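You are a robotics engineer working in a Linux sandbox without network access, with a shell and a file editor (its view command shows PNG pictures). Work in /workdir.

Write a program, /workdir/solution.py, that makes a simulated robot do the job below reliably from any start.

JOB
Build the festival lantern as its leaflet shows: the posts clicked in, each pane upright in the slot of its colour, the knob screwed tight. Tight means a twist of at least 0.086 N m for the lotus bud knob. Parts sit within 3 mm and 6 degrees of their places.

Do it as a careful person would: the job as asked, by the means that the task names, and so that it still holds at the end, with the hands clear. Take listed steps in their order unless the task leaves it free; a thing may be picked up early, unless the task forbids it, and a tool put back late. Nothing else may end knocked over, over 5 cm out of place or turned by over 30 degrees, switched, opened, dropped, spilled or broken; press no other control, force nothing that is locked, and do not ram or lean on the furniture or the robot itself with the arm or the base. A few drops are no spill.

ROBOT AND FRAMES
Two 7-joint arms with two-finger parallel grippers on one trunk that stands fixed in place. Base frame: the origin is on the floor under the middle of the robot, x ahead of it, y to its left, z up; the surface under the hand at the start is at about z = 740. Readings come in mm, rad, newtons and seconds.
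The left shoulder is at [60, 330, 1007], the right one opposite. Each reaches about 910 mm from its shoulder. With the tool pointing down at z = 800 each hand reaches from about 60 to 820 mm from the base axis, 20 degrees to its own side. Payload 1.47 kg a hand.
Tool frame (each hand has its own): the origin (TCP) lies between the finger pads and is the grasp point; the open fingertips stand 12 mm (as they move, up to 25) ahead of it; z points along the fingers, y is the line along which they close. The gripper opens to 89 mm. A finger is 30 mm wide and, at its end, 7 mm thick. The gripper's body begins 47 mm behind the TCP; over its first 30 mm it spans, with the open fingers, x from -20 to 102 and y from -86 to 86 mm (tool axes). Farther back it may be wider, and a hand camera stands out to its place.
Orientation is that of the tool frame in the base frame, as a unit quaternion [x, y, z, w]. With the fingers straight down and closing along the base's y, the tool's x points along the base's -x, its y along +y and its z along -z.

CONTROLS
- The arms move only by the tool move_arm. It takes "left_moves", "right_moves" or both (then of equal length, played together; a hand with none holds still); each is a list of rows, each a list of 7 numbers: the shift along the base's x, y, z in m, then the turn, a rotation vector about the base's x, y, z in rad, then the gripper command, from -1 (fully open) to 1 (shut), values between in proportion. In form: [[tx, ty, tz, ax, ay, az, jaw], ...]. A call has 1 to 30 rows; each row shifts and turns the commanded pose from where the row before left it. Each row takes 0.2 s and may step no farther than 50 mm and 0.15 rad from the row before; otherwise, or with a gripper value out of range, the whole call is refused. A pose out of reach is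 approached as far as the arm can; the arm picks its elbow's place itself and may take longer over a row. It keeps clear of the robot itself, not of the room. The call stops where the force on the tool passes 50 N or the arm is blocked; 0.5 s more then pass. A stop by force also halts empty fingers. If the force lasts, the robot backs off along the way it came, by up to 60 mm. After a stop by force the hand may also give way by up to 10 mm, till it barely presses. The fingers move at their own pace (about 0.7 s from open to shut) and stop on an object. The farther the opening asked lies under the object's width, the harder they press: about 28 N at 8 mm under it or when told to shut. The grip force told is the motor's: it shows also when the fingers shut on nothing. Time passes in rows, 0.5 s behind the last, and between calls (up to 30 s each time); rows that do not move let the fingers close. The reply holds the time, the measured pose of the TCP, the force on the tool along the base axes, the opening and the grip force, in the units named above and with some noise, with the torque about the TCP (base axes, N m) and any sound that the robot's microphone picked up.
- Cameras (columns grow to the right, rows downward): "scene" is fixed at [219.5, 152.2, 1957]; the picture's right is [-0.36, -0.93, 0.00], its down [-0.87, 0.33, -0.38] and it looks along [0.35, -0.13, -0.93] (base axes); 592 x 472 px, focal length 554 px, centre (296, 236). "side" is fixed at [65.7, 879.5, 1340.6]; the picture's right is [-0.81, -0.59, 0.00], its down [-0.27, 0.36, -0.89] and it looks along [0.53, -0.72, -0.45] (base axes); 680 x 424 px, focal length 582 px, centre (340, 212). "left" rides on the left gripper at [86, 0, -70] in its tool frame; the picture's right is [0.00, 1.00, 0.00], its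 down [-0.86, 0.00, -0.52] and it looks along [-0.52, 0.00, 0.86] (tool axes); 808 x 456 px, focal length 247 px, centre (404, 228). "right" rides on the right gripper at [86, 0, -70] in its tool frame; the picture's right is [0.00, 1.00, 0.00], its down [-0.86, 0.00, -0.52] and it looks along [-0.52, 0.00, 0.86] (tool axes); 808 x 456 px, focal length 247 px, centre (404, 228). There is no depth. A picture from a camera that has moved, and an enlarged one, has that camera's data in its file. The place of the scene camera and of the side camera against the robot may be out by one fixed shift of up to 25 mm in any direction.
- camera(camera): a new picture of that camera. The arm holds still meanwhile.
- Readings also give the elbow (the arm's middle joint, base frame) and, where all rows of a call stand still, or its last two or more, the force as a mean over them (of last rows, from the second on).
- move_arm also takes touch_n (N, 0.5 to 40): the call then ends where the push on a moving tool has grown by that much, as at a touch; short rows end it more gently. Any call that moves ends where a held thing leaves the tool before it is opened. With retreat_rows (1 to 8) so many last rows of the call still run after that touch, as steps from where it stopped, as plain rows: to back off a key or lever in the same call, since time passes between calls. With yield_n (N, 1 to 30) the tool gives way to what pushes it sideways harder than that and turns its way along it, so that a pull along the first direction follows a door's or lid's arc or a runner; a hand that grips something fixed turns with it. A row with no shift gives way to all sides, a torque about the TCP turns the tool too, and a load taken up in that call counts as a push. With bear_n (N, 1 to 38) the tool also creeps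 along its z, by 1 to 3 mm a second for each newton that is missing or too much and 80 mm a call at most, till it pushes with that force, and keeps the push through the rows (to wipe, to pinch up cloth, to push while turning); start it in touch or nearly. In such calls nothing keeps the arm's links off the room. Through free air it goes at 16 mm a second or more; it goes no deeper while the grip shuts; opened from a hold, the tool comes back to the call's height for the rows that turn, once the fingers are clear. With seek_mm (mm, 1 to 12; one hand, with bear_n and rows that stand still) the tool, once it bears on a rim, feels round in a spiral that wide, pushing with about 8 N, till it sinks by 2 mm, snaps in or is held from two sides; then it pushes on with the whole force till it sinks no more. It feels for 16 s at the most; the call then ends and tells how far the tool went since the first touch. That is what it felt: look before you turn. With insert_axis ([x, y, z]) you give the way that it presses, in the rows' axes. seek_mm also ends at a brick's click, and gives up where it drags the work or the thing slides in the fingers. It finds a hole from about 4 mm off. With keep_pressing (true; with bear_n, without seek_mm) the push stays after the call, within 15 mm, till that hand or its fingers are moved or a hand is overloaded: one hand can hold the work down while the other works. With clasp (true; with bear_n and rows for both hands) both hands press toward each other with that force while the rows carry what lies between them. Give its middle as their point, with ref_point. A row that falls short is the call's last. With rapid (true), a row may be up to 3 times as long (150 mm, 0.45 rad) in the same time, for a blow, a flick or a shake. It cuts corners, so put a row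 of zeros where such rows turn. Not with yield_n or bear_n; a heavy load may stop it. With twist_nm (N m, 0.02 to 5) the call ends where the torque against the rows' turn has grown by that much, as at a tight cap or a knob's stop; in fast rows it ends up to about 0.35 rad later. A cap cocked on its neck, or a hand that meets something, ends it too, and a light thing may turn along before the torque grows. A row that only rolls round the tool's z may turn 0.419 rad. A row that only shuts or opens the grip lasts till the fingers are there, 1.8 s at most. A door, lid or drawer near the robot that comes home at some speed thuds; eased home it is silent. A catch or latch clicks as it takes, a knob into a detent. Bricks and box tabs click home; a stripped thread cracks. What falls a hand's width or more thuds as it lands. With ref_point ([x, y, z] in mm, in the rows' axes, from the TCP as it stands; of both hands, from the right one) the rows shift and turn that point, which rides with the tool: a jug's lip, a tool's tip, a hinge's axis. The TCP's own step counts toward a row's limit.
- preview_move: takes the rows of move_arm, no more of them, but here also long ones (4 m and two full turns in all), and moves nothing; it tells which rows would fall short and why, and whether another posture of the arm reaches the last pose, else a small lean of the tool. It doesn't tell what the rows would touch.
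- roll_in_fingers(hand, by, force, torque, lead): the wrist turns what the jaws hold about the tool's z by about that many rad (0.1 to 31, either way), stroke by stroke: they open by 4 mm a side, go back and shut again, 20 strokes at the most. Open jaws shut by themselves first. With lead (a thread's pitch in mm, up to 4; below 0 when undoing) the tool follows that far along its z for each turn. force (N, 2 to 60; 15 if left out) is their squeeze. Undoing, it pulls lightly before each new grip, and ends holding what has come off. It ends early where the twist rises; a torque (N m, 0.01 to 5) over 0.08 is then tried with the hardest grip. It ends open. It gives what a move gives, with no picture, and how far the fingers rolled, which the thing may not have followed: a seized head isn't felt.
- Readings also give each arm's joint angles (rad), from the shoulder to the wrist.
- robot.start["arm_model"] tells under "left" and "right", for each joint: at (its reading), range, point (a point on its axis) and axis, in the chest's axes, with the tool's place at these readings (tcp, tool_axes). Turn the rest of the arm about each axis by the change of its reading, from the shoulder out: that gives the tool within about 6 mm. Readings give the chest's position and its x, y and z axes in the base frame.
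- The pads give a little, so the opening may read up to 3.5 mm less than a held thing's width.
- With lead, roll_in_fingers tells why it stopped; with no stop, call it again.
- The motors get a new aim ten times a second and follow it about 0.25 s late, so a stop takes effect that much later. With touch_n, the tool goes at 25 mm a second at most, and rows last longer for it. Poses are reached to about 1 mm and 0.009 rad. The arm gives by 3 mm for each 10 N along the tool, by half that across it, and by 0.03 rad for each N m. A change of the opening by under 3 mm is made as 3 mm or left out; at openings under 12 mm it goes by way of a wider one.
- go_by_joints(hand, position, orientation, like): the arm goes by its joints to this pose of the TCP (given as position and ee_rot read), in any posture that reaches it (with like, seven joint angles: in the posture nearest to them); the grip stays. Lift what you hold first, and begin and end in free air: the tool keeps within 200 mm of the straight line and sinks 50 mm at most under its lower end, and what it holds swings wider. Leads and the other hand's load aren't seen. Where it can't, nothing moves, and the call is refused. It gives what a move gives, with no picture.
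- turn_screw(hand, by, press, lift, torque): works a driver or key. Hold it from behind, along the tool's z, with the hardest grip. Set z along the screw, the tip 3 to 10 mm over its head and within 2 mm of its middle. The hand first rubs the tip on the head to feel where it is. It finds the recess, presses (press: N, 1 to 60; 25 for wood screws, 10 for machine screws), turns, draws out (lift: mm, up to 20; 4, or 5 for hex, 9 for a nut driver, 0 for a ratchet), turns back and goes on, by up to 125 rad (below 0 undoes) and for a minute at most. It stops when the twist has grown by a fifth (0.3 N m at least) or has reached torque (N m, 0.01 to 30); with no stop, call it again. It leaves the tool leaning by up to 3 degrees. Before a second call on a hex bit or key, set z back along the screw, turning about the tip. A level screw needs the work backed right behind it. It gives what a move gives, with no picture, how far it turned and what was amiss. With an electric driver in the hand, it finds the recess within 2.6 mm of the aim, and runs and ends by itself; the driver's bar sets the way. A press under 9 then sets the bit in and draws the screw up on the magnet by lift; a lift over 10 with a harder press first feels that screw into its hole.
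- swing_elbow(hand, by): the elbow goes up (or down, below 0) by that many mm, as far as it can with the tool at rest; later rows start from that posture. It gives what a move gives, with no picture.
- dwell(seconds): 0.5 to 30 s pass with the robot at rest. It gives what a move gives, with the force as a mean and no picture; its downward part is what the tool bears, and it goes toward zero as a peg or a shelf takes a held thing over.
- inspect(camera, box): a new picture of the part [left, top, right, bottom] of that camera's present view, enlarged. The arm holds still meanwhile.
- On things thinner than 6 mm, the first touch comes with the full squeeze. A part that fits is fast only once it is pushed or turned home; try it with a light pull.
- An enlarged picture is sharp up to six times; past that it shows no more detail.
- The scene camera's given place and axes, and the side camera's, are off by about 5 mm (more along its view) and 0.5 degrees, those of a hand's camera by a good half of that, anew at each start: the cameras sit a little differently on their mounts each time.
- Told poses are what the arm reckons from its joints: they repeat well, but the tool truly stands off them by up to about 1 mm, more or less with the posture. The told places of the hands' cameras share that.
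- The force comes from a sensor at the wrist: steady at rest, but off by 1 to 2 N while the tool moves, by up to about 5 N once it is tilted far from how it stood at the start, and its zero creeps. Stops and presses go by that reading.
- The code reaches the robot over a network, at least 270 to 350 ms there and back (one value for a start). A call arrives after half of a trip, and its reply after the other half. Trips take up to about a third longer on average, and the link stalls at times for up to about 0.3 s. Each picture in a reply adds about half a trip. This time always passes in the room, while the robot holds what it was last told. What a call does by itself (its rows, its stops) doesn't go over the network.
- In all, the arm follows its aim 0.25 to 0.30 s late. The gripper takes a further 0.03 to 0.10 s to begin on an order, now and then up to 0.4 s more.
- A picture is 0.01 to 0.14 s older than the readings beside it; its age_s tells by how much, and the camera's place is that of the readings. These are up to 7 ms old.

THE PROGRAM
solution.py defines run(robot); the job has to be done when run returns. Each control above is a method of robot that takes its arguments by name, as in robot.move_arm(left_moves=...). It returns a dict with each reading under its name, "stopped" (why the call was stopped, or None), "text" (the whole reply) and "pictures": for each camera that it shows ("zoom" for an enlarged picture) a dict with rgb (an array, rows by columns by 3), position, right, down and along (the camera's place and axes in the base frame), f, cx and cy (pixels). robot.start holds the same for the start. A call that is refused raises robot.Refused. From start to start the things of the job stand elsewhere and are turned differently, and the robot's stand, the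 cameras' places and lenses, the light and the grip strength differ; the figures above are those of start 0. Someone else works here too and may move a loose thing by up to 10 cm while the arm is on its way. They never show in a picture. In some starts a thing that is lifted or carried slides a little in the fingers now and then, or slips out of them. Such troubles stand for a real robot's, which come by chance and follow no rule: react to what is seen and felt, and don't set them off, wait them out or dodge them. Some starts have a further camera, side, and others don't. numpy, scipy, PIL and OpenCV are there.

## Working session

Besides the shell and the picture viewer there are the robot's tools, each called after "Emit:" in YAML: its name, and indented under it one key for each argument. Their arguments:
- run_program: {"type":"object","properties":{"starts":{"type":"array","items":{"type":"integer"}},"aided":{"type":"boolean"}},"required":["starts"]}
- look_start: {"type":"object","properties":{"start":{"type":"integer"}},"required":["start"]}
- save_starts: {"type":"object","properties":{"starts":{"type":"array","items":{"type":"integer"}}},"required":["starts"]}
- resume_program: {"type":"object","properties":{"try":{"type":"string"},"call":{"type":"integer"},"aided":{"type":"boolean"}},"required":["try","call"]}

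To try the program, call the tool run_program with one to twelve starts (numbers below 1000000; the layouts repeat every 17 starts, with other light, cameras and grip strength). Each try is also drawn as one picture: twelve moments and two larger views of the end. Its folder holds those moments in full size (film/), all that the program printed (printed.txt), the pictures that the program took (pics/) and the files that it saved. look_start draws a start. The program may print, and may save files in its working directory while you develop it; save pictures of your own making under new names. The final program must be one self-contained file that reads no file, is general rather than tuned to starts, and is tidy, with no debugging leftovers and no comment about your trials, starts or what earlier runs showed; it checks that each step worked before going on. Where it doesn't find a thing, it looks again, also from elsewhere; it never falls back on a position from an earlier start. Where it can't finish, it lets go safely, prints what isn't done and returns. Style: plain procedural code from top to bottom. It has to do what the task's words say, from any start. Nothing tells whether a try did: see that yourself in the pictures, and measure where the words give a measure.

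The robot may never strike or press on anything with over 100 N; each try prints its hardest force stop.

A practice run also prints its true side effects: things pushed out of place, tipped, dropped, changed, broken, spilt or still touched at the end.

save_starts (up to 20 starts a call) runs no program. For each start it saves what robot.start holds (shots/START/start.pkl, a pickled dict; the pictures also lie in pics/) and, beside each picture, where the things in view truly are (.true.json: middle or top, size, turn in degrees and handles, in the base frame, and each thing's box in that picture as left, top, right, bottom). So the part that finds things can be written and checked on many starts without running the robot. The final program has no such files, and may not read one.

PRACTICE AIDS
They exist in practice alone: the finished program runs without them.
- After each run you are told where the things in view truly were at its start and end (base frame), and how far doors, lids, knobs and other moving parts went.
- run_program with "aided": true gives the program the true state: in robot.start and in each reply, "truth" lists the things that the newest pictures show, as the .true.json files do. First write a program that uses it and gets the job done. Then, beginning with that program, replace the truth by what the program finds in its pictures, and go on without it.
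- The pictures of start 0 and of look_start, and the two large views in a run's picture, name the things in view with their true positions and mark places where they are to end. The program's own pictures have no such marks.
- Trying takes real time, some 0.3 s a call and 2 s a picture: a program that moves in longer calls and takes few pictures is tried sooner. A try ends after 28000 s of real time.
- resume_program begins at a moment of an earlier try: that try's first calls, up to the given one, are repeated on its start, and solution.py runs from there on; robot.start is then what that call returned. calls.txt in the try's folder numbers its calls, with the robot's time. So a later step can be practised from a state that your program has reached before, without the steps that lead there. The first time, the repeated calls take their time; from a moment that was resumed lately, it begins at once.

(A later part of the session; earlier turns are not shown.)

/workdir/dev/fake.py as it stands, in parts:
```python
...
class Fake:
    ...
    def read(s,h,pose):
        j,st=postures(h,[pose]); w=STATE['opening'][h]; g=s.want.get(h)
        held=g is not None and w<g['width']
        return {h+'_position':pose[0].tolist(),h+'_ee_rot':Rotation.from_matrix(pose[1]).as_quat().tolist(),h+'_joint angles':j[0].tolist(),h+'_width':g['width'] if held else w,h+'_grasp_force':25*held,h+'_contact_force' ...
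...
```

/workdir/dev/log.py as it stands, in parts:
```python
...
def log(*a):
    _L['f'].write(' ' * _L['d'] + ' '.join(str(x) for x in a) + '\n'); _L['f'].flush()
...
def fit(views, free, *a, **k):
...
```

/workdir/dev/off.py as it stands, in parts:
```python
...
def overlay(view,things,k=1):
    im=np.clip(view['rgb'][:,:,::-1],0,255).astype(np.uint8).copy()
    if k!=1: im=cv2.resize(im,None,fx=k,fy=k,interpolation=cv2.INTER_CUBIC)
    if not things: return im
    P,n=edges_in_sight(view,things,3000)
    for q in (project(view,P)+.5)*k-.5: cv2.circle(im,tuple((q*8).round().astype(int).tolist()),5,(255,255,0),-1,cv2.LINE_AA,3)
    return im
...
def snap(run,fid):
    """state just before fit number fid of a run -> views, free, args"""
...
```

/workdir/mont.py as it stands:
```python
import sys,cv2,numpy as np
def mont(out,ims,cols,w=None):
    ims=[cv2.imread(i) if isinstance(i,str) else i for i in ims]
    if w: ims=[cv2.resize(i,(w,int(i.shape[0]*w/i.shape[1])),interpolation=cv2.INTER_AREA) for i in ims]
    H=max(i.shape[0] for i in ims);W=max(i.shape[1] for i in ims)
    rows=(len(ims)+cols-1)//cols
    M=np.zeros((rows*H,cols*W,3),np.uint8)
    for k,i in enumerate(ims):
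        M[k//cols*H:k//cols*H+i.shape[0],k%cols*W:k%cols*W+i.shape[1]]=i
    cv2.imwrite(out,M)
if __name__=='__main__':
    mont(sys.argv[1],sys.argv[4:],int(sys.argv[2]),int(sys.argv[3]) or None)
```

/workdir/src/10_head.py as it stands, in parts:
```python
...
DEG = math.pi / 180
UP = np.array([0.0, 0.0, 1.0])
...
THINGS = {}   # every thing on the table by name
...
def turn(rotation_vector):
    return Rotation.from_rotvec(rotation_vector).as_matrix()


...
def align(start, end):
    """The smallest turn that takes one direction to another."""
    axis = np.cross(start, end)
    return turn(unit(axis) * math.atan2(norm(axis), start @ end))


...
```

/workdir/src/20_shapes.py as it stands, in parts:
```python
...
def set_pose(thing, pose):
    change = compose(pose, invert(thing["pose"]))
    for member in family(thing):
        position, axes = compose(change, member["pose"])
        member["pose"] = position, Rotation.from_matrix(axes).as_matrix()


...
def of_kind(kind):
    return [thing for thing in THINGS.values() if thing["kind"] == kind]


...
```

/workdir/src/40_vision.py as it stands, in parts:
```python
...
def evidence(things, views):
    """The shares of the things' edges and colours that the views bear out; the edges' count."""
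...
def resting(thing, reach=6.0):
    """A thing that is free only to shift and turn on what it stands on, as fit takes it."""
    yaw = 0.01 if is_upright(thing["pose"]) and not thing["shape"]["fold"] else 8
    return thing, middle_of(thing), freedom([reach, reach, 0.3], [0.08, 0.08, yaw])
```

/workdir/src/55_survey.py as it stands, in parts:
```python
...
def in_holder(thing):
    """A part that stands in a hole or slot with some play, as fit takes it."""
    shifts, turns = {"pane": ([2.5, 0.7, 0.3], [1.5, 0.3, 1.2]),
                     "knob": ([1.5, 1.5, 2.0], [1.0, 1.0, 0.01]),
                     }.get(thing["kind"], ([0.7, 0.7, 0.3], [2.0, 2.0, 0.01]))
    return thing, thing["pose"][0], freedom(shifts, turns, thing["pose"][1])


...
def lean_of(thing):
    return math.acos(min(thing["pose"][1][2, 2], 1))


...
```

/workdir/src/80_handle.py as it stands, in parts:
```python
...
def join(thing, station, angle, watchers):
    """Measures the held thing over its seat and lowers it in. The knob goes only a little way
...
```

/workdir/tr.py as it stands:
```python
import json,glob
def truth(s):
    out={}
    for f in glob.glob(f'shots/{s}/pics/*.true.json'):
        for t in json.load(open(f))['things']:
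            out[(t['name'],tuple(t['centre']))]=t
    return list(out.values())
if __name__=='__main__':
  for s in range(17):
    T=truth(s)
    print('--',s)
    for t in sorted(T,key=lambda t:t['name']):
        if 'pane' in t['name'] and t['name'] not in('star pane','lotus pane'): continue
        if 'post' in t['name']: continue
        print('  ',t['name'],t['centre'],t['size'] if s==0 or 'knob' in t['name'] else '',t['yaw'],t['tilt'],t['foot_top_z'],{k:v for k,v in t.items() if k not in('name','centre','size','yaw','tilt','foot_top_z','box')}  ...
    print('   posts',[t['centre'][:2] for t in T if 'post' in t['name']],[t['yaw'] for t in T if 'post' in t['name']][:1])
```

```bash
cd /workdir && cat src/40_vision.py
```

```text
# ---------------------------------------------------------------- pictures

def camera_pose(picture):
    axes = np.array([picture["right"], picture["down"], picture["along"]], float).T
    return vec(*picture["position"]), Rotation.from_matrix(axes).as_matrix()


def make_view(camera, picture):
    """A picture with its camera's data, colour-balanced on the table's wood."""
    view = {"camera": camera, "told": camera_pose(picture), "error": ORIGIN, "f": picture["f"],
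            "centre": vec(picture["cx"], picture["cy"]) - 0.5, "maps": {},
            "rgb": np.asarray(picture["rgb"], np.float32), **robot_in_view(camera)}
    if camera not in STATE["gains"]:
        table = grid(range(260, 1000, 12), range(-620, 620, 12), [TABLE])
        table = table[in_sight(view, table, [])]
        if len(table) > 50:
            wood = np.median(sample(view["rgb"], project(view, table)), axis=0)
            STATE["gains"][camera] = (vec(130, 98, 66) / wood).astype(np.float32)
    view["rgb"] = view["rgb"] * STATE["gains"].get(camera, 1)
    return view


def robot_in_view(camera):
    """The grippers as boxes and the arms as balls, for telling what they hide from a camera."""
    grippers, balls = {}, np.zeros((0, 4))
    for hand in HANDS:
        boxes = hand_boxes(STATE[hand + "_width"])
        if hand == camera:
            boxes = boxes[:9]
        else:
            middles, radii = arm_balls(hand, np.array([STATE[hand + "_joint angles"]]))
            balls = np.r_[balls, np.c_[middles[0], radii + 10]]
        planes = [np.r_[np.c_[-LEVEL, low], np.c_[LEVEL, -high]] for low, high in boxes]
        grippers[hand] = np.array(planes), tool_pose(hand)
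    return {"grippers": grippers, "balls": balls}


def eye_of(view):
    return compose(compose(view["told"], STATE["mounts"][view["camera"]]), view["error"])


def project(view, points):
    seen = carry(invert(eye_of(view)), points)
    return view["centre"] + view["f"] * seen[..., :2] / np.maximum(seen[..., 2:], 1)


def pixel_size(view, points):
    return np.maximum(carry(invert(eye_of(view)), points)[..., 2], 1) / view["f"]


def sample(image, pixels):
    """The image's values at any array of pixels; zero outside it."""
    flat = pixels.reshape(-1, 2).astype(np.float32)
    rows = np.resize(flat, (len(flat) // 1000 + 1, 1000, 2))
    values = cv2.remap(image, rows, None, cv2.INTER_LINEAR).reshape(-1, *image.shape[2:])
    return values[:len(flat)].reshape(pixels.shape[:-1] + image.shape[2:])


def photo(camera, points=None):
    """A new view; with points, enlarged to the part that holds them. None if they are not in it."""
    if points is None:
        return make_view(camera, STATE["robot"].camera(camera=camera)["pictures"][camera])
    lens = lens_of(camera)
    size = vec(*lens["rgb"].shape[1::-1])
    pixels = project(lens, points)
    low, high = np.clip(pixels.min(0), 0, size), np.clip(pixels.max(0), 0, size)
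    if (high - low).min() < 4:
        return None
    half = np.maximum((high - low) / 2 + 3, size / 12)
    box = np.r_[np.maximum((low + high) / 2 - half, 0), np.minimum((low + high) / 2 + half, size)]
    reply = STATE["robot"].inspect(camera=camera, box=[int(edge) for edge in box])
    return make_view(camera, reply["pictures"]["zoom"])


def lens_of(camera):
    """A camera's first view, moved to where the camera and the arms are now."""
    first = STATE["first views"][camera]
    if camera in HANDS:
        first = lens_at(first, tool_pose(camera))
    return dict(first, **robot_in_view(camera))


def lens_at(view, tool):
    """A hand's view as it would be with the tool at another pose."""
    planes, pose = view["grippers"][view["camera"]]
    return dict(view, told=compose(tool, compose(invert(pose), view["told"])),
                grippers={**view["grippers"], view["camera"]: (planes, tool)})


def room_round(things, margin):
    """Points that enclose the things with a margin."""
    skin = skin_of(things)
    return (skin[thinned(len(skin), 300), None] + margin * np.r_[LEVEL, -LEVEL]).reshape(-1, 3)


# ---------------------------------------------------------------- what a camera can see

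def behind(solids, pose, points, eye):
    """Which points are hidden from the eye by convex solids that stand at the pose."""
    points, eye = carry(invert(pose), points), carry(invert(pose), eye)
    at_point = (solids[..., :3] @ points.T + solids[..., 3:] + 0.3).astype(np.float32)
    at_eye = (solids[..., :3] @ eye + solids[..., 3] + 0.3).astype(np.float32)[..., None]
    crossing = at_point / (at_point - at_eye + 1e-6)
    enters = np.where(at_point > 0, np.where(at_eye > 0, 2, crossing), 0).max(1)
    leaves = np.where(at_eye > 0, crossing, 1).min(1)
    return (enters < leaves).any(0)


def passes_balls(balls, points, eye):
    """For each ball (middle, radius) and each point: whether the line of sight meets the ball."""
    rays, middles = points - eye, balls[:, :3] - eye
    lengths, along = (rays * rays).sum(1), middles @ rays.T
    share = np.clip(along / lengths, 0, 1)
    gaps = (middles * middles).sum(1)[:, None] - 2 * share * along + share ** 2 * lengths
    return gaps < balls[:, 3:] ** 2


def in_picture(view, points):
    pixels = project(view, points)
    inside = ((pixels > 4) & (pixels < vec(*view["rgb"].shape[1::-1]) - 5)).all(1)
    return inside & (pixel_size(view, points) * view["f"] > 25)


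def in_sight(view, points, things):
    """Which points lie in the picture and are hidden neither by the things nor by the robot."""
    eye = eye_of(view)[0]
    seen = in_picture(view, points) & ~passes_balls(view["balls"], points, eye).any(0)
    blocks = [(planes, tool, tool[0], 190) for planes, tool in view["grippers"].values()]
    blocks += [(thing["shape"]["solids"], thing["pose"], middle_of(thing), thing["shape"]["radius"])
               for thing in things]
    balls = np.reshape([[*middle, radius] for _, _, middle, radius in blocks], (-1, 4))
    for (solids, pose, _, _), near in zip(blocks, passes_balls(balls, points, eye)):
        near &= seen
        if near.any():
            seen[near] = ~behind(solids, pose, points[near], eye)
    return seen


def with_others(view, things):
    """The things and all else that may hide them."""
    return things if view.get("alone") else things + known_things(things)


def outline(thing, eye):
    """Points with directions on the thing's edges and, as the eye sees them, its round sides."""
    shape, eye = thing["shape"], carry(invert(thing["pose"]), eye)
    middles, radius, slope = shape["rods"][:, :3], shape["rods"][:, 3], shape["rods"][:, 4]
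    to_eye = eye - middles
    cosine = (radius + slope * to_eye[:, 2]) / np.maximum(norm(to_eye[:, :2]), 1e-6)
    edges = [shape["edges"]]
    for side in (-1, 1):
        angle = np.arctan2(to_eye[:, 1], to_eye[:, 0]) + side * np.arccos(np.clip(cosine, -1, 1))
        outward = np.c_[np.cos(angle), np.sin(angle), 0 * angle]
        edges.append(np.c_[middles + radius[:, None] * outward,
                           unit(slope[:, None] * outward + UP)][np.abs(cosine) < 0.9])
    edges = np.vstack(edges)
    return carry(thing["pose"], edges[:, :3]), edges[:, 3:] @ thing["pose"][1].T


def edges_in_sight(view, things, most):
    """Edge points that the view shows, with the normals of the planes through them and the eye."""
    eye = eye_of(view)[0]
    points, directions = map(np.vstack, zip(*[outline(thing, eye) for thing in things]))
    normals = np.cross(directions, unit(points - eye))
    keep = np.flatnonzero((norm(normals) > 0.25) & in_picture(view, points))
    keep = keep[thinned(len(keep), 2 * most)]
    keep = keep[in_sight(view, points[keep], with_others(view, things))]
    keep = keep[thinned(len(keep), most)]
    return points[keep], unit(normals[keep])


def dots_in_sight(view, things, most):
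    """Points of the things' skins that the view shows, with their colours' numbers."""
    rows, total = [], sum(len(thing["shape"]["dots"]) for thing in things)
    for thing in things:
        dots = thing["shape"]["dots"]
        dots = dots[:4 * most * len(dots) // total + 1]
        points, normals = carry(thing["pose"], dots[:, :3]), dots[:, 3:6] @ thing["pose"][1].T
        colours = dots[:, 6].copy()
        if thing["colour"]:
            colours[:] = COLOUR_NAMES.index(thing["colour"])
        facing = (normals * unit(eye_of(view)[0] - points)).sum(1) > 0.15
        rows.append(np.c_[points, colours][facing])
    rows = np.vstack(rows)
    rows = rows[in_sight(view, rows[:, :3], with_others(view, things))]
    rows = rows[thinned(len(rows), most)]
    return rows[:, :3], rows[:, 3].astype(int)


def across_edges(view, normals):
    """The direction in the picture across each edge."""
    return unit((normals @ eye_of(view)[1])[:, :2])


# ---------------------------------------------------------------- colours and edges

def chroma(rgb):
    logs = np.log(rgb + 12)
    return logs[..., :2] - logs[..., 1:]


def colour_distance(tints, name):
    if name == "dyed":
        return np.min([colour_distance(tints, colour) for colour in PANE_ORDER], axis=0)
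    dull, strong = np.reshape(COLOURS[name], (2, 2)).astype(np.float32)
    share = np.clip((tints - dull) @ (strong - dull) / norm(strong - dull) ** 2, 0, 1)
    return norm(tints - dull - share[..., None] * (strong - dull))


def likeness(tints, name):
    """From 0 to 1, how much these tints are of this colour rather than of the table's."""
    own, wood = (1 / (1 + (colour_distance(tints, n) / 0.12) ** 2) for n in (name, "wood"))
    if name == "wood":
        return own
    foreign = np.clip(1 - 2.5 * wood, 0, 1)
    return 0.8 * own ** 2 / (own ** 2 + wood ** 2 + 0.05) + 0.2 * foreign


def shrunk(image, factor):
    small = cv2.resize(image, None, fx=1 / factor, fy=1 / factor, interpolation=cv2.INTER_AREA)
    return cv2.GaussianBlur(small, (0, 0), 0.6)


def shrink_for(view, point, step):
    """By what factor a view is shrunk so that a pixel at the point is about a step wide."""
    return int(np.clip(step / pixel_size(view, point), 1, min(view["rgb"].shape[:2]) / 4))


def scaled_map(view, name, shrink):
    """A colour's likeness, or the edges' doubled directions, in the view shrunk by a factor."""
    maps = view["maps"]
    if (name, shrink) not in maps and name == "edges":
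        logs = np.log(shrunk(view["rgb"], shrink) + 25)
        across, down = cv2.Sobel(logs, -1, 1, 0) / 8, cv2.Sobel(logs, -1, 0, 1) / 8
        field = np.dstack([(across ** 2 - down ** 2).sum(2), (2 * across * down).sum(2)])
        maps[name, shrink] = cv2.GaussianBlur(field / (norm(field)[..., None] + 0.004), (0, 0), 0.5)
    elif (name, shrink) not in maps:
        first = 2 if shrink > 3 else 1
        if (name, -first) not in maps:
            maps[name, -first] = likeness(chroma(shrunk(view["rgb"], first)), name)
        maps[name, shrink] = shrunk(maps[name, -first].astype(np.float32), shrink / first)
    return maps[name, shrink]


def sample_map(view, name, shrink, pixels):
    return sample(scaled_map(view, name, shrink), (pixels + 0.5) / shrink - 0.5)


def edge_offsets(view, points, normals, reach):
    """How far, in mm across each edge, the picture shows it from its place; and if it does."""
    if "smooth" not in view["maps"]:
        view["maps"]["smooth"] = np.log(cv2.GaussianBlur(view["rgb"], (0, 0), 0.8) + 25)
    pixels, across = project(view, points), across_edges(view, normals)
    size = pixel_size(view, points) * norm((normals @ eye_of(view)[1])[:, :2])
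    width = np.maximum(reach / size, 1.2)
    steps = np.linspace(-2, 2, 33)
    line = pixels[:, None] + (width[:, None] * steps)[..., None] * across[:, None]
    slope = 0
    for aside in (-1.5, 0, 1.5):
        here = line + aside * (across[:, ::-1] * (1, -1))[:, None]
        half = (np.maximum(width / 8, 0.8)[:, None] * across)[:, None]
        slope = slope + (sample(view["maps"]["smooth"], here + half)
                         - sample(view["maps"]["smooth"], here - half)) / 3
    slope = norm(slope)
    before, middle, after = slope[:, :-2], slope[:, 1:-1], slope[:, 2:]
    peaks = (middle > before) & (middle >= after) & (middle > 0.03)
    merit = peaks * np.minimum(middle, 0.3) * np.exp(-steps[1:-1] ** 2)
    best = np.arange(len(points)), merit.argmax(1)
    fine = 0.5 * (before - after)[best] / np.minimum((before - 2 * middle + after)[best], -1e-6)
    return (steps[1:-1][best[1]] + np.clip(fine, -1, 1) / 8) * width * size, peaks[best]


def evidence(things, views):
    """The shares of the things' edges and colours that the views bear out; the edges' count."""
    found, alike = [np.zeros(0)], [np.zeros(0)]
    for view in views:
        points, normals = edges_in_sight(view, things, 400)
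        dots, colours = dots_in_sight(view, things, 200)
        if len(points) < 8 or not len(dots):
            continue
        offsets, seen = edge_offsets(view, points, normals, 1.0)
        found.append(seen & (np.abs(offsets) < 0.45 + 0.5 * pixel_size(view, points)))
        tints = chroma(sample(view["rgb"], project(view, dots)))
        alike += [likeness(tints[colours == c], COLOUR_NAMES[c]) for c in set(colours)]
    found, alike = np.concatenate(found), np.concatenate(alike)
    return (found.mean(), alike.mean(), len(found)) if len(found) else (0.0, 0.0, 0)


# ---------------------------------------------------------------- fitting shapes to pictures

def pivot_of(thing):
    """What a thing turns about: the finger pads, its foot in a holder, or else its middle."""
    if thing["host"] in HANDS:
        return carry(tool_pose(thing["host"]), vec(0, 0, 12))
    return thing["pose"][0] if thing["host"] else middle_of(thing)


def surround(view, things, margin):
    """Points that the view shows just outside the things' outline."""
    skin, eye = skin_of(things), eye_of(view)
    seen = carry(invert(eye), skin[thinned(len(skin), 400)])
    depth = max(seen[:, 2].mean(), 1)
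    flat = seen[:, :2] / np.maximum(seen[:, 2:], 1) * depth
    around = ring_of(1, 0, 24)[:, :2]
    farthest = flat[(around @ flat.T).argmax(1)] + margin * around
    farthest = np.r_[farthest, (farthest + np.roll(farthest, 1, 0)) / 2]
    return carry(eye, np.c_[farthest, np.full(48, depth)])


def sweep(thing, view, shifts, turns, step, most_dots, most_edges=0):
    """Scores the thing at each shift and each turn about its pivot."""
    start, pivot = thing["pose"], pivot_of(thing)
    members = family(thing) if step > 1.2 else firm_family(thing)
    shrink = shrink_for(view, middle_of(thing), step)
    scores = np.zeros((len(turns), len(shifts)))
    for row, rotation in zip(scores, turns):
        set_pose(thing, pivoted(start, turn(rotation), pivot))
        dots, colours = dots_in_sight(view, members, most_dots)
        for colour in set(colours):
            pixels = project(view, dots[colours == colour] + shifts[:, None])
            row += sample_map(view, COLOUR_NAMES[colour], shrink, pixels).sum(1) / (len(dots) + 5)
        if thing["host"] is None:
            pixels = project(view, surround(view, members, 3 + step) + shifts[:, None])
            row += 0.4 * (sample_map(view, "wood", shrink, pixels).mean(1) - 1)
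        if most_edges:
            points, normals = edges_in_sight(view, members, most_edges)
            x, y = across_edges(view, normals).T
            field = sample_map(view, "edges", shrink, project(view, points + shifts[:, None]))
            row += (field * np.c_[x * x - y * y, 2 * x * y]).sum((1, 2)) / (len(points) + 10)
    set_pose(thing, start)
    return scores


def search(thing, views, reach, swing):
    """Moves a thing to its best place within the reach and swing, and gives the score.

    A resting thing moves in the table's plane, a held one in that of the finger pads."""
    radius, fold, axes = thing["shape"]["radius"], thing["shape"]["fold"], LEVEL
    if thing["host"] in HANDS:
        axes = tool_pose(thing["host"])[1][:, [2, 0, 1]]
    elif is_upright(thing["pose"]):
        swing = min(swing, math.pi / fold) if fold else 0.0
    finest = max(1.0, 0.7 * pixel_size(views[0], middle_of(thing)))
    while True:
        step = max(reach / 11, swing * radius / 28, finest)
        shifts = grid(span(reach, step), span(reach, step), [0]) @ axes.T
        turns = np.outer(span(swing, 2 * step / radius), axes[:, 2])
        scores = np.mean([sweep(thing, view, shifts, turns, step, 150, 250) for view in views], 0)
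        row, column = np.unravel_index(scores.argmax(), scores.shape)
        set_pose(thing, shifted(pivoted(thing["pose"], turn(turns[row]), pivot_of(thing)),
                                shifts[column]))
        if step <= finest:
            return scores.max()
        reach, swing = min(reach, 2 * step), min(swing, 4 * step / radius)


def freedom(shifts, turns, axes=LEVEL):
    """How far something may be off: mm along and degrees about these axes, as a weight matrix."""
    weights = np.zeros((6, 6))
    weights[:3, :3] = axes / np.square(shifts) @ axes.T
    weights[3:, 3:] = axes / np.square(np.multiply(turns, DEG)) @ axes.T
    return weights


def fit(views, free, reaches=(2.5, 1.5, 1.0, 0.7, 0.7)):
    """Fits things to the edges in the views by robust least squares.

    free lists (thing, pivot, freedom); each thing's riders go with it. Each view may be a little
    off as well, the first hand's least. Gives the covariance of the things' poses."""
    weights = [weight for _, _, weight in free]
    for view in views:
        shift, angle = (0.8, 0.15) if view["camera"] in HANDS else (2.0, 0.1)
        if view["camera"] == views[0]["camera"] in HANDS:
            shift, angle = 0.1, 0.03
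        weights.append(freedom([shift] * 3, [angle] * 3))
        view["error"] = ORIGIN
    prior = np.zeros((6 * len(weights), 6 * len(weights)))
    for k, weight in enumerate(weights):
        prior[6 * k:6 * k + 6, 6 * k:6 * k + 6] = weight
    pivots = [carry(invert(thing["pose"]), pivot) for thing, pivot, _ in free]
    moved = np.zeros(len(prior))
    for reach in reaches:
        matrix, pull = prior.copy(), -prior @ moved
        for (v, view), (k, (thing, _, _)) in itertools.product(enumerate(views), enumerate(free)):
            points, normals = edges_in_sight(view, firm_family(thing), 500)
            if len(points) < 8:
                continue
            offsets, seen = edge_offsets(view, points, normals, reach)
            eye, size = eye_of(view), pixel_size(view, points)
            rows = np.zeros((len(points), len(weights), 6))
            rows[:, k] = np.c_[normals, np.cross(points - carry(thing["pose"], pivots[k]), normals)]
            rows[:, len(free) + v] = -np.c_[normals @ eye[1],
                                            np.cross(points - eye[0], normals) @ eye[1]]
            rows = rows.reshape(len(points), -1)
            trust = seen / (1 + (offsets / np.maximum(0.5 * reach, 0.5 * size)) ** 2)
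            trust *= min(0.5, 60 / len(points)) / (0.2 ** 2 + (0.4 * size) ** 2)
            matrix += rows.T * trust @ rows
            pull += rows.T @ (trust * offsets)
        step = np.linalg.solve(matrix, pull)
        moved += step
        changes = [(change[:3], turn(change[3:])) for change in step.reshape(-1, 6)]
        for (thing, _, _), pivot, (shift, rotation) in zip(free, pivots, changes):
            pose = pivoted(thing["pose"], rotation, carry(thing["pose"], pivot))
            set_pose(thing, shifted(pose, shift))
        for view, change in zip(views, changes[len(free):]):
            view["error"] = compose(view["error"], change)
    return np.linalg.inv(matrix)[:6 * len(free), :6 * len(free)]


def resting(thing, reach=6.0):
    """A thing that is free only to shift and turn on what it stands on, as fit takes it."""
    yaw = 0.01 if is_upright(thing["pose"]) and not thing["shape"]["fold"] else 8
    return thing, middle_of(thing), freedom([reach, reach, 0.3], [0.08, 0.08, yaw])
```

```bash
cd /workdir && sed -n 4522,4556p runs/027_start1/log.txt | sed 's/ T \[[^]]*\]//' | cut -c1-190 | grep -v "^ *#"; sed -n 2985,3013p runs/027_start2/log.txt | grep fit | cut -c1-190; grep -o "leans.*" runs/027_start*/printed.txt | cut -c1-90
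```

```text
CHECKPOINT 1708 panes_stand 
> panes_stand
 > look_round [462.7 -65.9 740. ] [260 340] [900 970] [0.70 1.10]
  > travel right [ 516.8 -320.2  900. ]
  < travel True 
  > travel right [ 611.6 -279.   900. ]
  < travel True 
  > travel right [ 516.8 -320.2  970. ]
  < travel True 
  > travel left [565.4 173.  900. ]
  < travel True 
  > travel left [565.4 173.  970. ]
  < travel True 
 < look_round [view:scene view:side view:right view:right view:right view:left] 
 fit [2619, 2620, 2621, 2622, 2623, 2624, 2625] scene base [462.6 -66.3 740. ] yaw -20.0 z [0. 0.] moved [-0.1 -0.4  0. ] 0.1deg ev 0.79 0.62 1670
 fit [2626, 2627, 2628, 2629, 2630, 2631, 2632] scene base [462.6 -66.3 740.2] yaw -19.9 z [0. 0.] moved [0.  0.  0.2] 0.1deg ev 0.77 0.62 1748
 fit [2626, 2627, 2628, 2629, 2630, 2631, 2632] scene pane 1 [ 438.5 -131.3  757.8] yaw -20.3 z [-0.1  0.1] moved [ 0.6 -0.3 -0.3] 0.3deg ev 0.81 0.68 855
< panes_stand False (5s)
 fit [1602, 1603, 1604, 1605, 1606, 1607, 1608] scene base [525.9  -4.2 739.9] yaw -6.1 z [-0.2 -0.1] moved [ 0.7  0.7 -0.1] 0.1deg ev 0.79 0.66 1598
 fit [1609, 1610, 1611, 1612, 1613, 1614, 1615] scene base [526.   -4.2 740.1] yaw -6.0 z [-0.2 -0.1] moved [ 0.1 -0.   0.2] 0.1deg ev 0.78 0.65 1638
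 fit [1609, 1610, 1611, 1612, 1613, 1614, 1615] scene pane 1 [470.3  38.6 757.8] yaw 54.9 z [-2.1  1.8] moved [-1. -0.  0.] 1.4deg ev 0.59 0.35 493
runs/027_start1/printed.txt:leans [0.2, 0.2, 0.7, 7.6, 0.2]
runs/027_start2/printed.txt:leans [2.7, 0.2, 0.6, 0.5, 0.1, 5.6]
runs/027_start4/printed.txt:leans [0.3, 0.6, 5.9, 7.8, 0.2, 0.6]
runs/027_start5/printed.txt:leans [1.5, 0.3, 0.1, 1.1]
runs/027_start6/printed.txt:leans [0.1, 0.1, 0.1, 0.3]
runs/027_start9/printed.txt:leans [0.1, 7.4, 0.2, 7.0, 0.4, 0.2]
```

```bash
cd /workdir && cat > dev/t10.py <<'E'
exec(open('/workdir/dev/off.py').read())
import re
def closing(run):
    L=open(glob.glob(f'runs/{run}*')[0]+'/log.txt').read()
    out=[]
    for m in re.finditer(r'> panes_stand\n(.*?)< panes_stand',L,re.S):
        ids=re.findall(r'fit \[(\d+)',m.group(1))
        if ids: out.append(int(ids[1]))
    return out
def snap2(run,fid):
    d=glob.glob(f'/workdir/runs/{run}*')[0]; f=open(d+'/snaps.bin','rb')
    return snap(run,fid)
if __name__=='__main__':
    run=sys.argv[1]
    vs,free,a=snap(run,closing(run)[0])
    ims=[]
    for k,v in enumerate(vs):
        im=overlay(v,[p for p in of_kind('pane') if lean_of(p)>2*DEG]); cv2.imwrite(f'v/c{k}.png',im); ims.append(f'v/c{k}.png')
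    mont('v/a.png',3,620,ims) if False else os.system('python3 mont.py v/a.png 3 620 '+' '.join(ims))
    print([(p['name'],p['colour'],round(lean_of(p)/DEG,1)) for p in of_kind('pane')])
E
python3 dev/t10.py 027_start9
```

```text
[('pane 1', 'green', 1.0), ('pane 2', 'orange', 7.7), ('pane 3', 'red', 1.2), ('pane 4', 'blue', 6.7), ('pane 5', 'purple', 0.6), ('pane 6', 'yellow', 0.8)]
```

View /workdir/v/a.png

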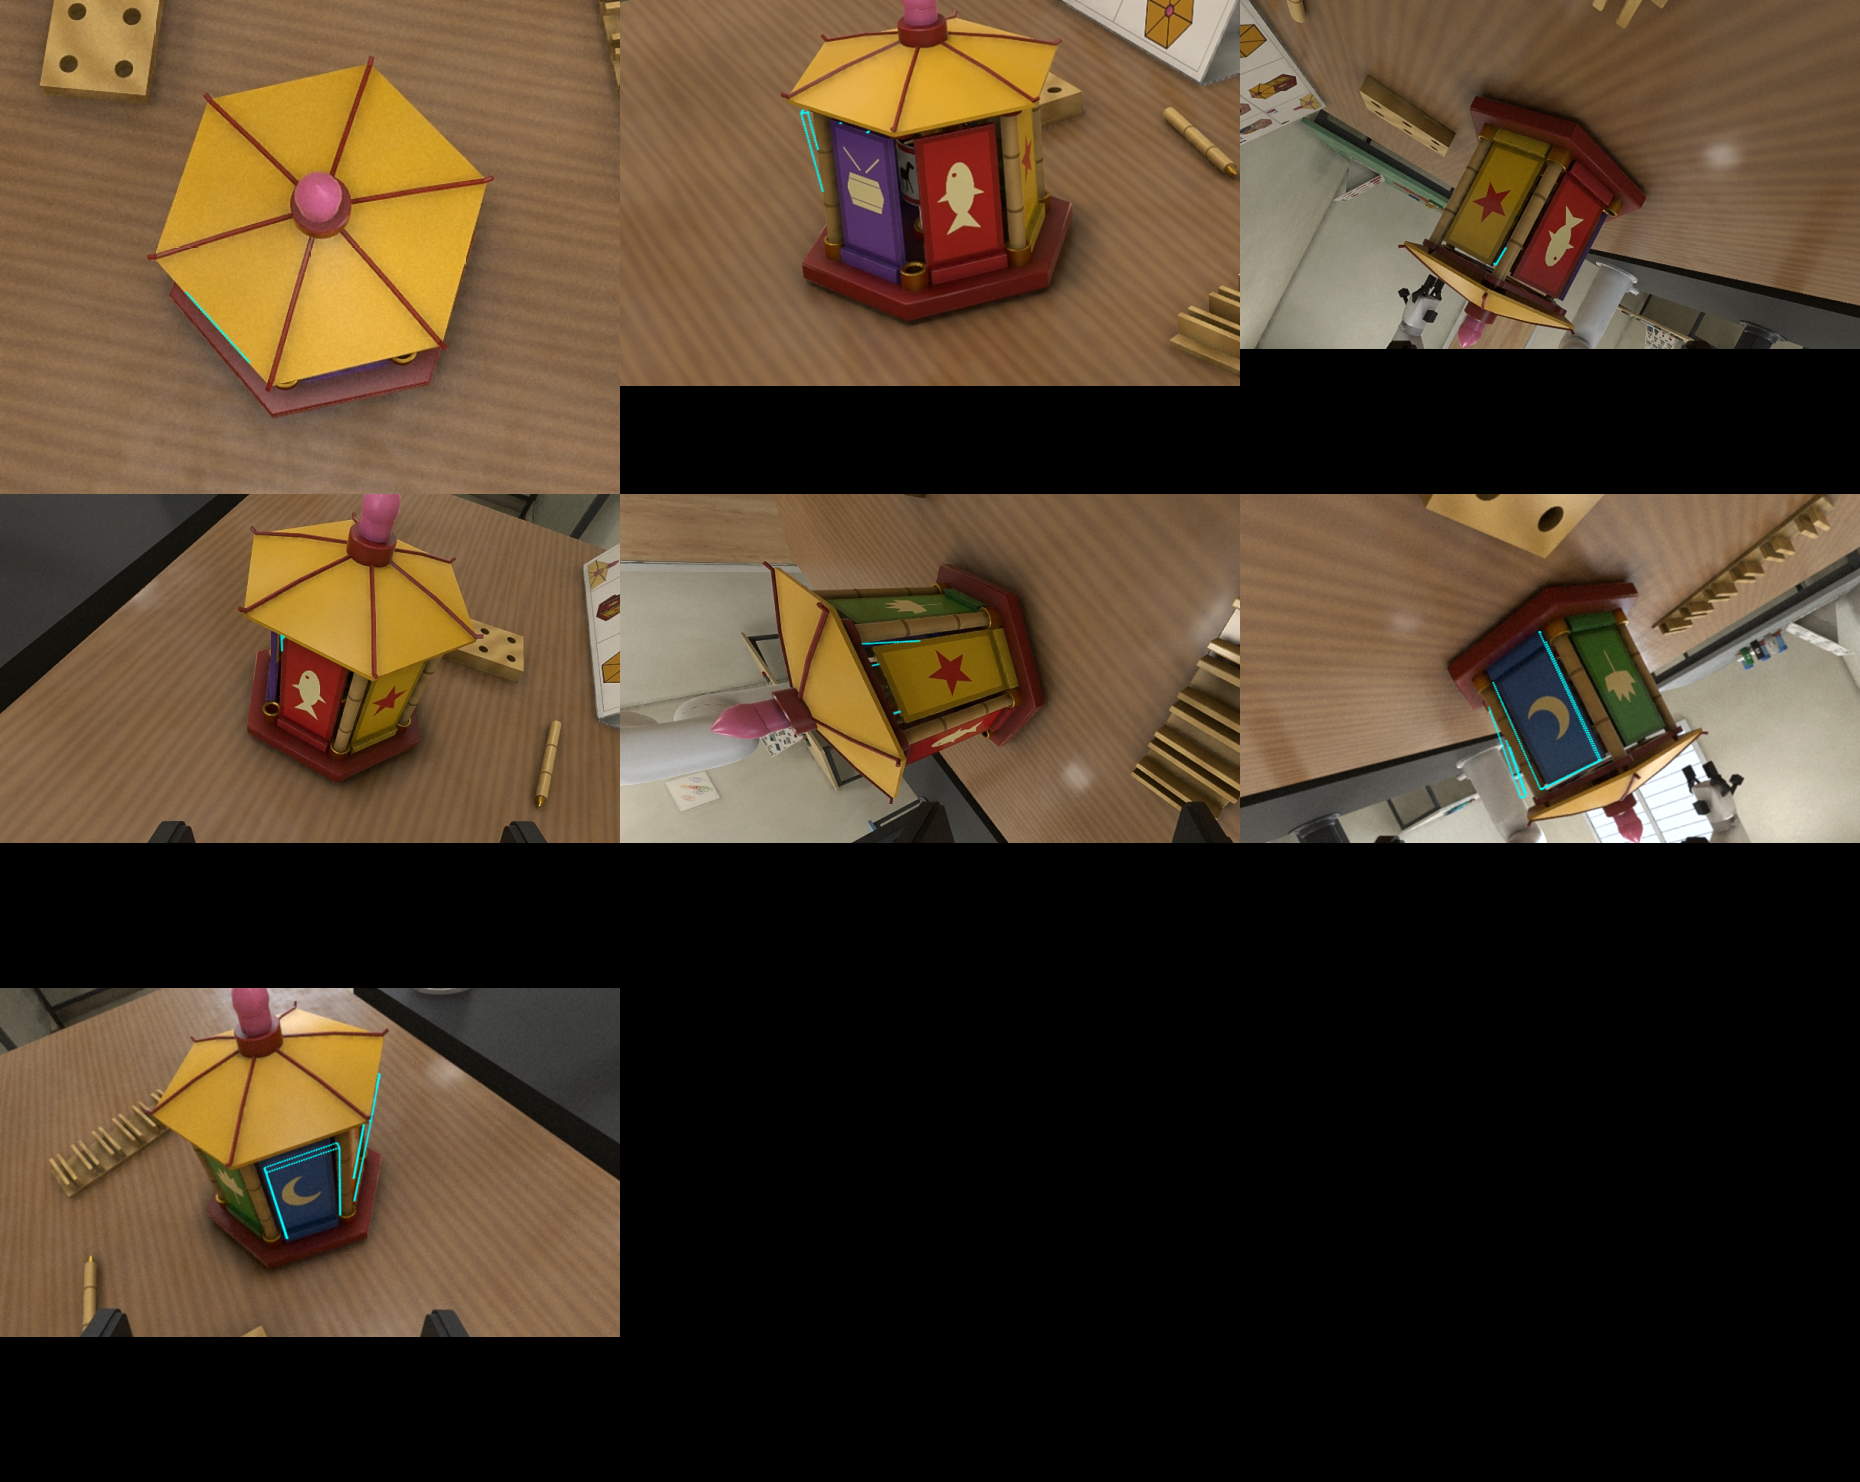

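```bash
cd /workdir && cat > dev/t11.py <<'E'
exec(open('/workdir/dev/t10.py').read().split("if __name__")[0])
for s in (1,2,4,5,9):
    run=f'027_start{s}'
    vs,free,a=snap(run,closing(run)[0])
    panes=of_kind('pane')
    for p in panes:
        f,ax=p['pose']; set_pose(p,(f,align(ax[:,2],UP)@ax))
    fit(vs,[resting(THINGS['base'],0.1)]+[in_holder(p) for p in panes])
    for p in panes:
        start=p['pose']; row=[]
        for lean in (0,-7,7):
            f,ax=start; set_pose(p,(f,turn(lean*DEG*ax[:,0])@ax))
            if lean: fit(vs,[resting(THINGS['base'],0.1),in_holder(p)])
            e=evidence([p],vs); row.append(f'{lean_of(p)/DEG:.1f}:{e[0]:.2f}/{e[1]:.2f}/{e[2]}')
        set_pose(p,start)
        print(s,p['colour'][:4],*row)
E
python3 dev/t11.py
```

```text
1 yell 0.2:0.82/0.69/858 6.6:0.57/0.54/745 6.3:0.60/0.64/930
1 purp 0.0:0.93/0.27/115 6.3:0.46/0.27/352 7.0:0.57/0.29/155
1 blue 0.2:0.97/0.44/414 6.6:0.51/0.44/273 6.7:0.43/0.39/702
1 red 0.3:0.77/0.32/238 6.8:0.52/0.32/336 8.6:0.58/0.27/245
1 gree 0.2:0.80/0.62/796 7.2:0.51/0.58/732 6.1:0.54/0.54/940
2 yell 0.0:0.87/0.33/327 6.6:0.57/0.32/548 7.3:0.66/0.34/297
2 purp 0.2:0.88/0.53/533 7.2:0.46/0.37/635 6.9:0.52/0.48/374
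2 blue 1.4:0.75/0.67/756 6.5:0.66/0.65/575 8.2:0.54/0.69/868
2 red 0.5:0.82/0.58/690 6.5:0.73/0.55/638 6.0:0.61/0.55/750
2 oran 0.3:0.65/0.42/499 7.9:0.53/0.42/275 7.2:0.54/0.34/668
2 gree 0.4:0.71/0.46/179 6.5:0.47/0.36/476 7.0:0.70/0.37/334
4 yell 0.4:0.98/0.74/576 6.8:0.71/0.71/359 6.2:0.67/0.69/752
4 purp 0.3:0.62/0.52/557 6.5:0.54/0.49/713 7.8:0.62/0.52/405
4 blue 0.1:0.95/0.23/113 7.2:0.59/0.20/237 6.9:0.43/0.11/498
4 red 0.3:0.67/0.20/180 6.0:0.54/0.14/90 7.5:0.33/0.23/297
4 oran 0.5:0.73/0.45/639 8.3:0.52/0.40/724 7.0:0.66/0.42/516
4 gree 0.3:0.79/0.66/689 7.5:0.69/0.67/539 7.2:0.67/0.71/741
5 purp 0.3:0.81/0.48/282 5.8:0.48/0.36/442 7.6:0.68/0.47/347
5 blue 0.2:0.87/0.38/337 7.0:0.49/0.31/674 7.5:0.60/0.36/318
5 oran 1.0:0.53/0.41/472 7.9:0.65/0.42/535 5.1:0.86/0.39/407
5 gree 0.2:0.78/0.61/784 6.7:0.57/0.58/982 7.8:0.59/0.59/635
9 gree 0.4:0.89/0.37/466 7.2:0.53/0.37/240 7.7:0.49/0.29/704
9 oran 0.5:0.81/0.25/21 7.7:0.46/0.23/225 6.8:0.60/0.18/131
9 red 0.6:0.80/0.67/762 7.8:0.54/0.62/566 6.7:0.45/0.61/911
9 blue 1.5:0.65/0.73/400 5.3:0.66/0.69/471 10.7:0.56/0.73/353
9 purp 0.3:0.75/0.62/516 7.0:0.37/0.44/611 7.3:0.51/0.62/314
9 yell 0.3:0.82/0.64/592 6.5:0.57/0.58/441 6.7:0.57/0.57/851
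```

```bash
cd /workdir && ls runs/027_start5 | grep -v "^f[0-9]\|^ck" ; cat runs/027_start5/printed.txt | cut -c1-1500; python3 dev/t10.py 027_start5
```

```text
calls.txt
film
film.png
log.txt
pics
printed.txt
snaps.bin
solution.py
survey ok #2-42 87s; stand_knob ok #42-78 86s;  lamp ok #78-109 47s; DROP drum  drum ok #109-191 194s; slide_base ok #191-203 25s; DROP post 2  post 2 ok #203-384 520s;  post 1 ok #384-421 54s; DROP post 4  post 4 ok #421-525 239s;  post 3 ok #525-562 58s;  post 6 ok #562-599 57s;  post 5 ok #599-636 59s;  pane 5 ok #636-674 69s; set_pane pane 5 ok #636-674 69s; DROP pane 3  pane 3 ok #674-784 243s; set_pane pane 3 ok #674-784 243s; DROP pane 6  pane 6 ok #784-874 219s; set_pane pane 6 ok #784-874 219s; DROP pane 1  pane 1 FAILED #874-923 99s; set_pane pane 1 ok #874-923 99s;  pane 4 FAILED #923-1005 198s; set_pane pane 4 ok #923-1005 198s;  pane 2 ok #1005-1042 55s; set_pane pane 2 ok #1005-1042 55s; set_panes_upright {} ok #1042-1075 54s; DROP frame  frame ok #1075-1137 160s;  roof ok #1137-1174 61s;  knob ok #1174-1231 230s; panes_stand ok #1231-1249 56s; leans [1.5, 0.3, 0.1, 1.1]
The lantern is built.
cpu 489s calls 1249 time 2877
[('pane 2', 'purple', 2.6), ('pane 3', 'blue', 0.2), ('pane 5', 'orange', 0.5), ('pane 6', 'green', 1.1)]
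```

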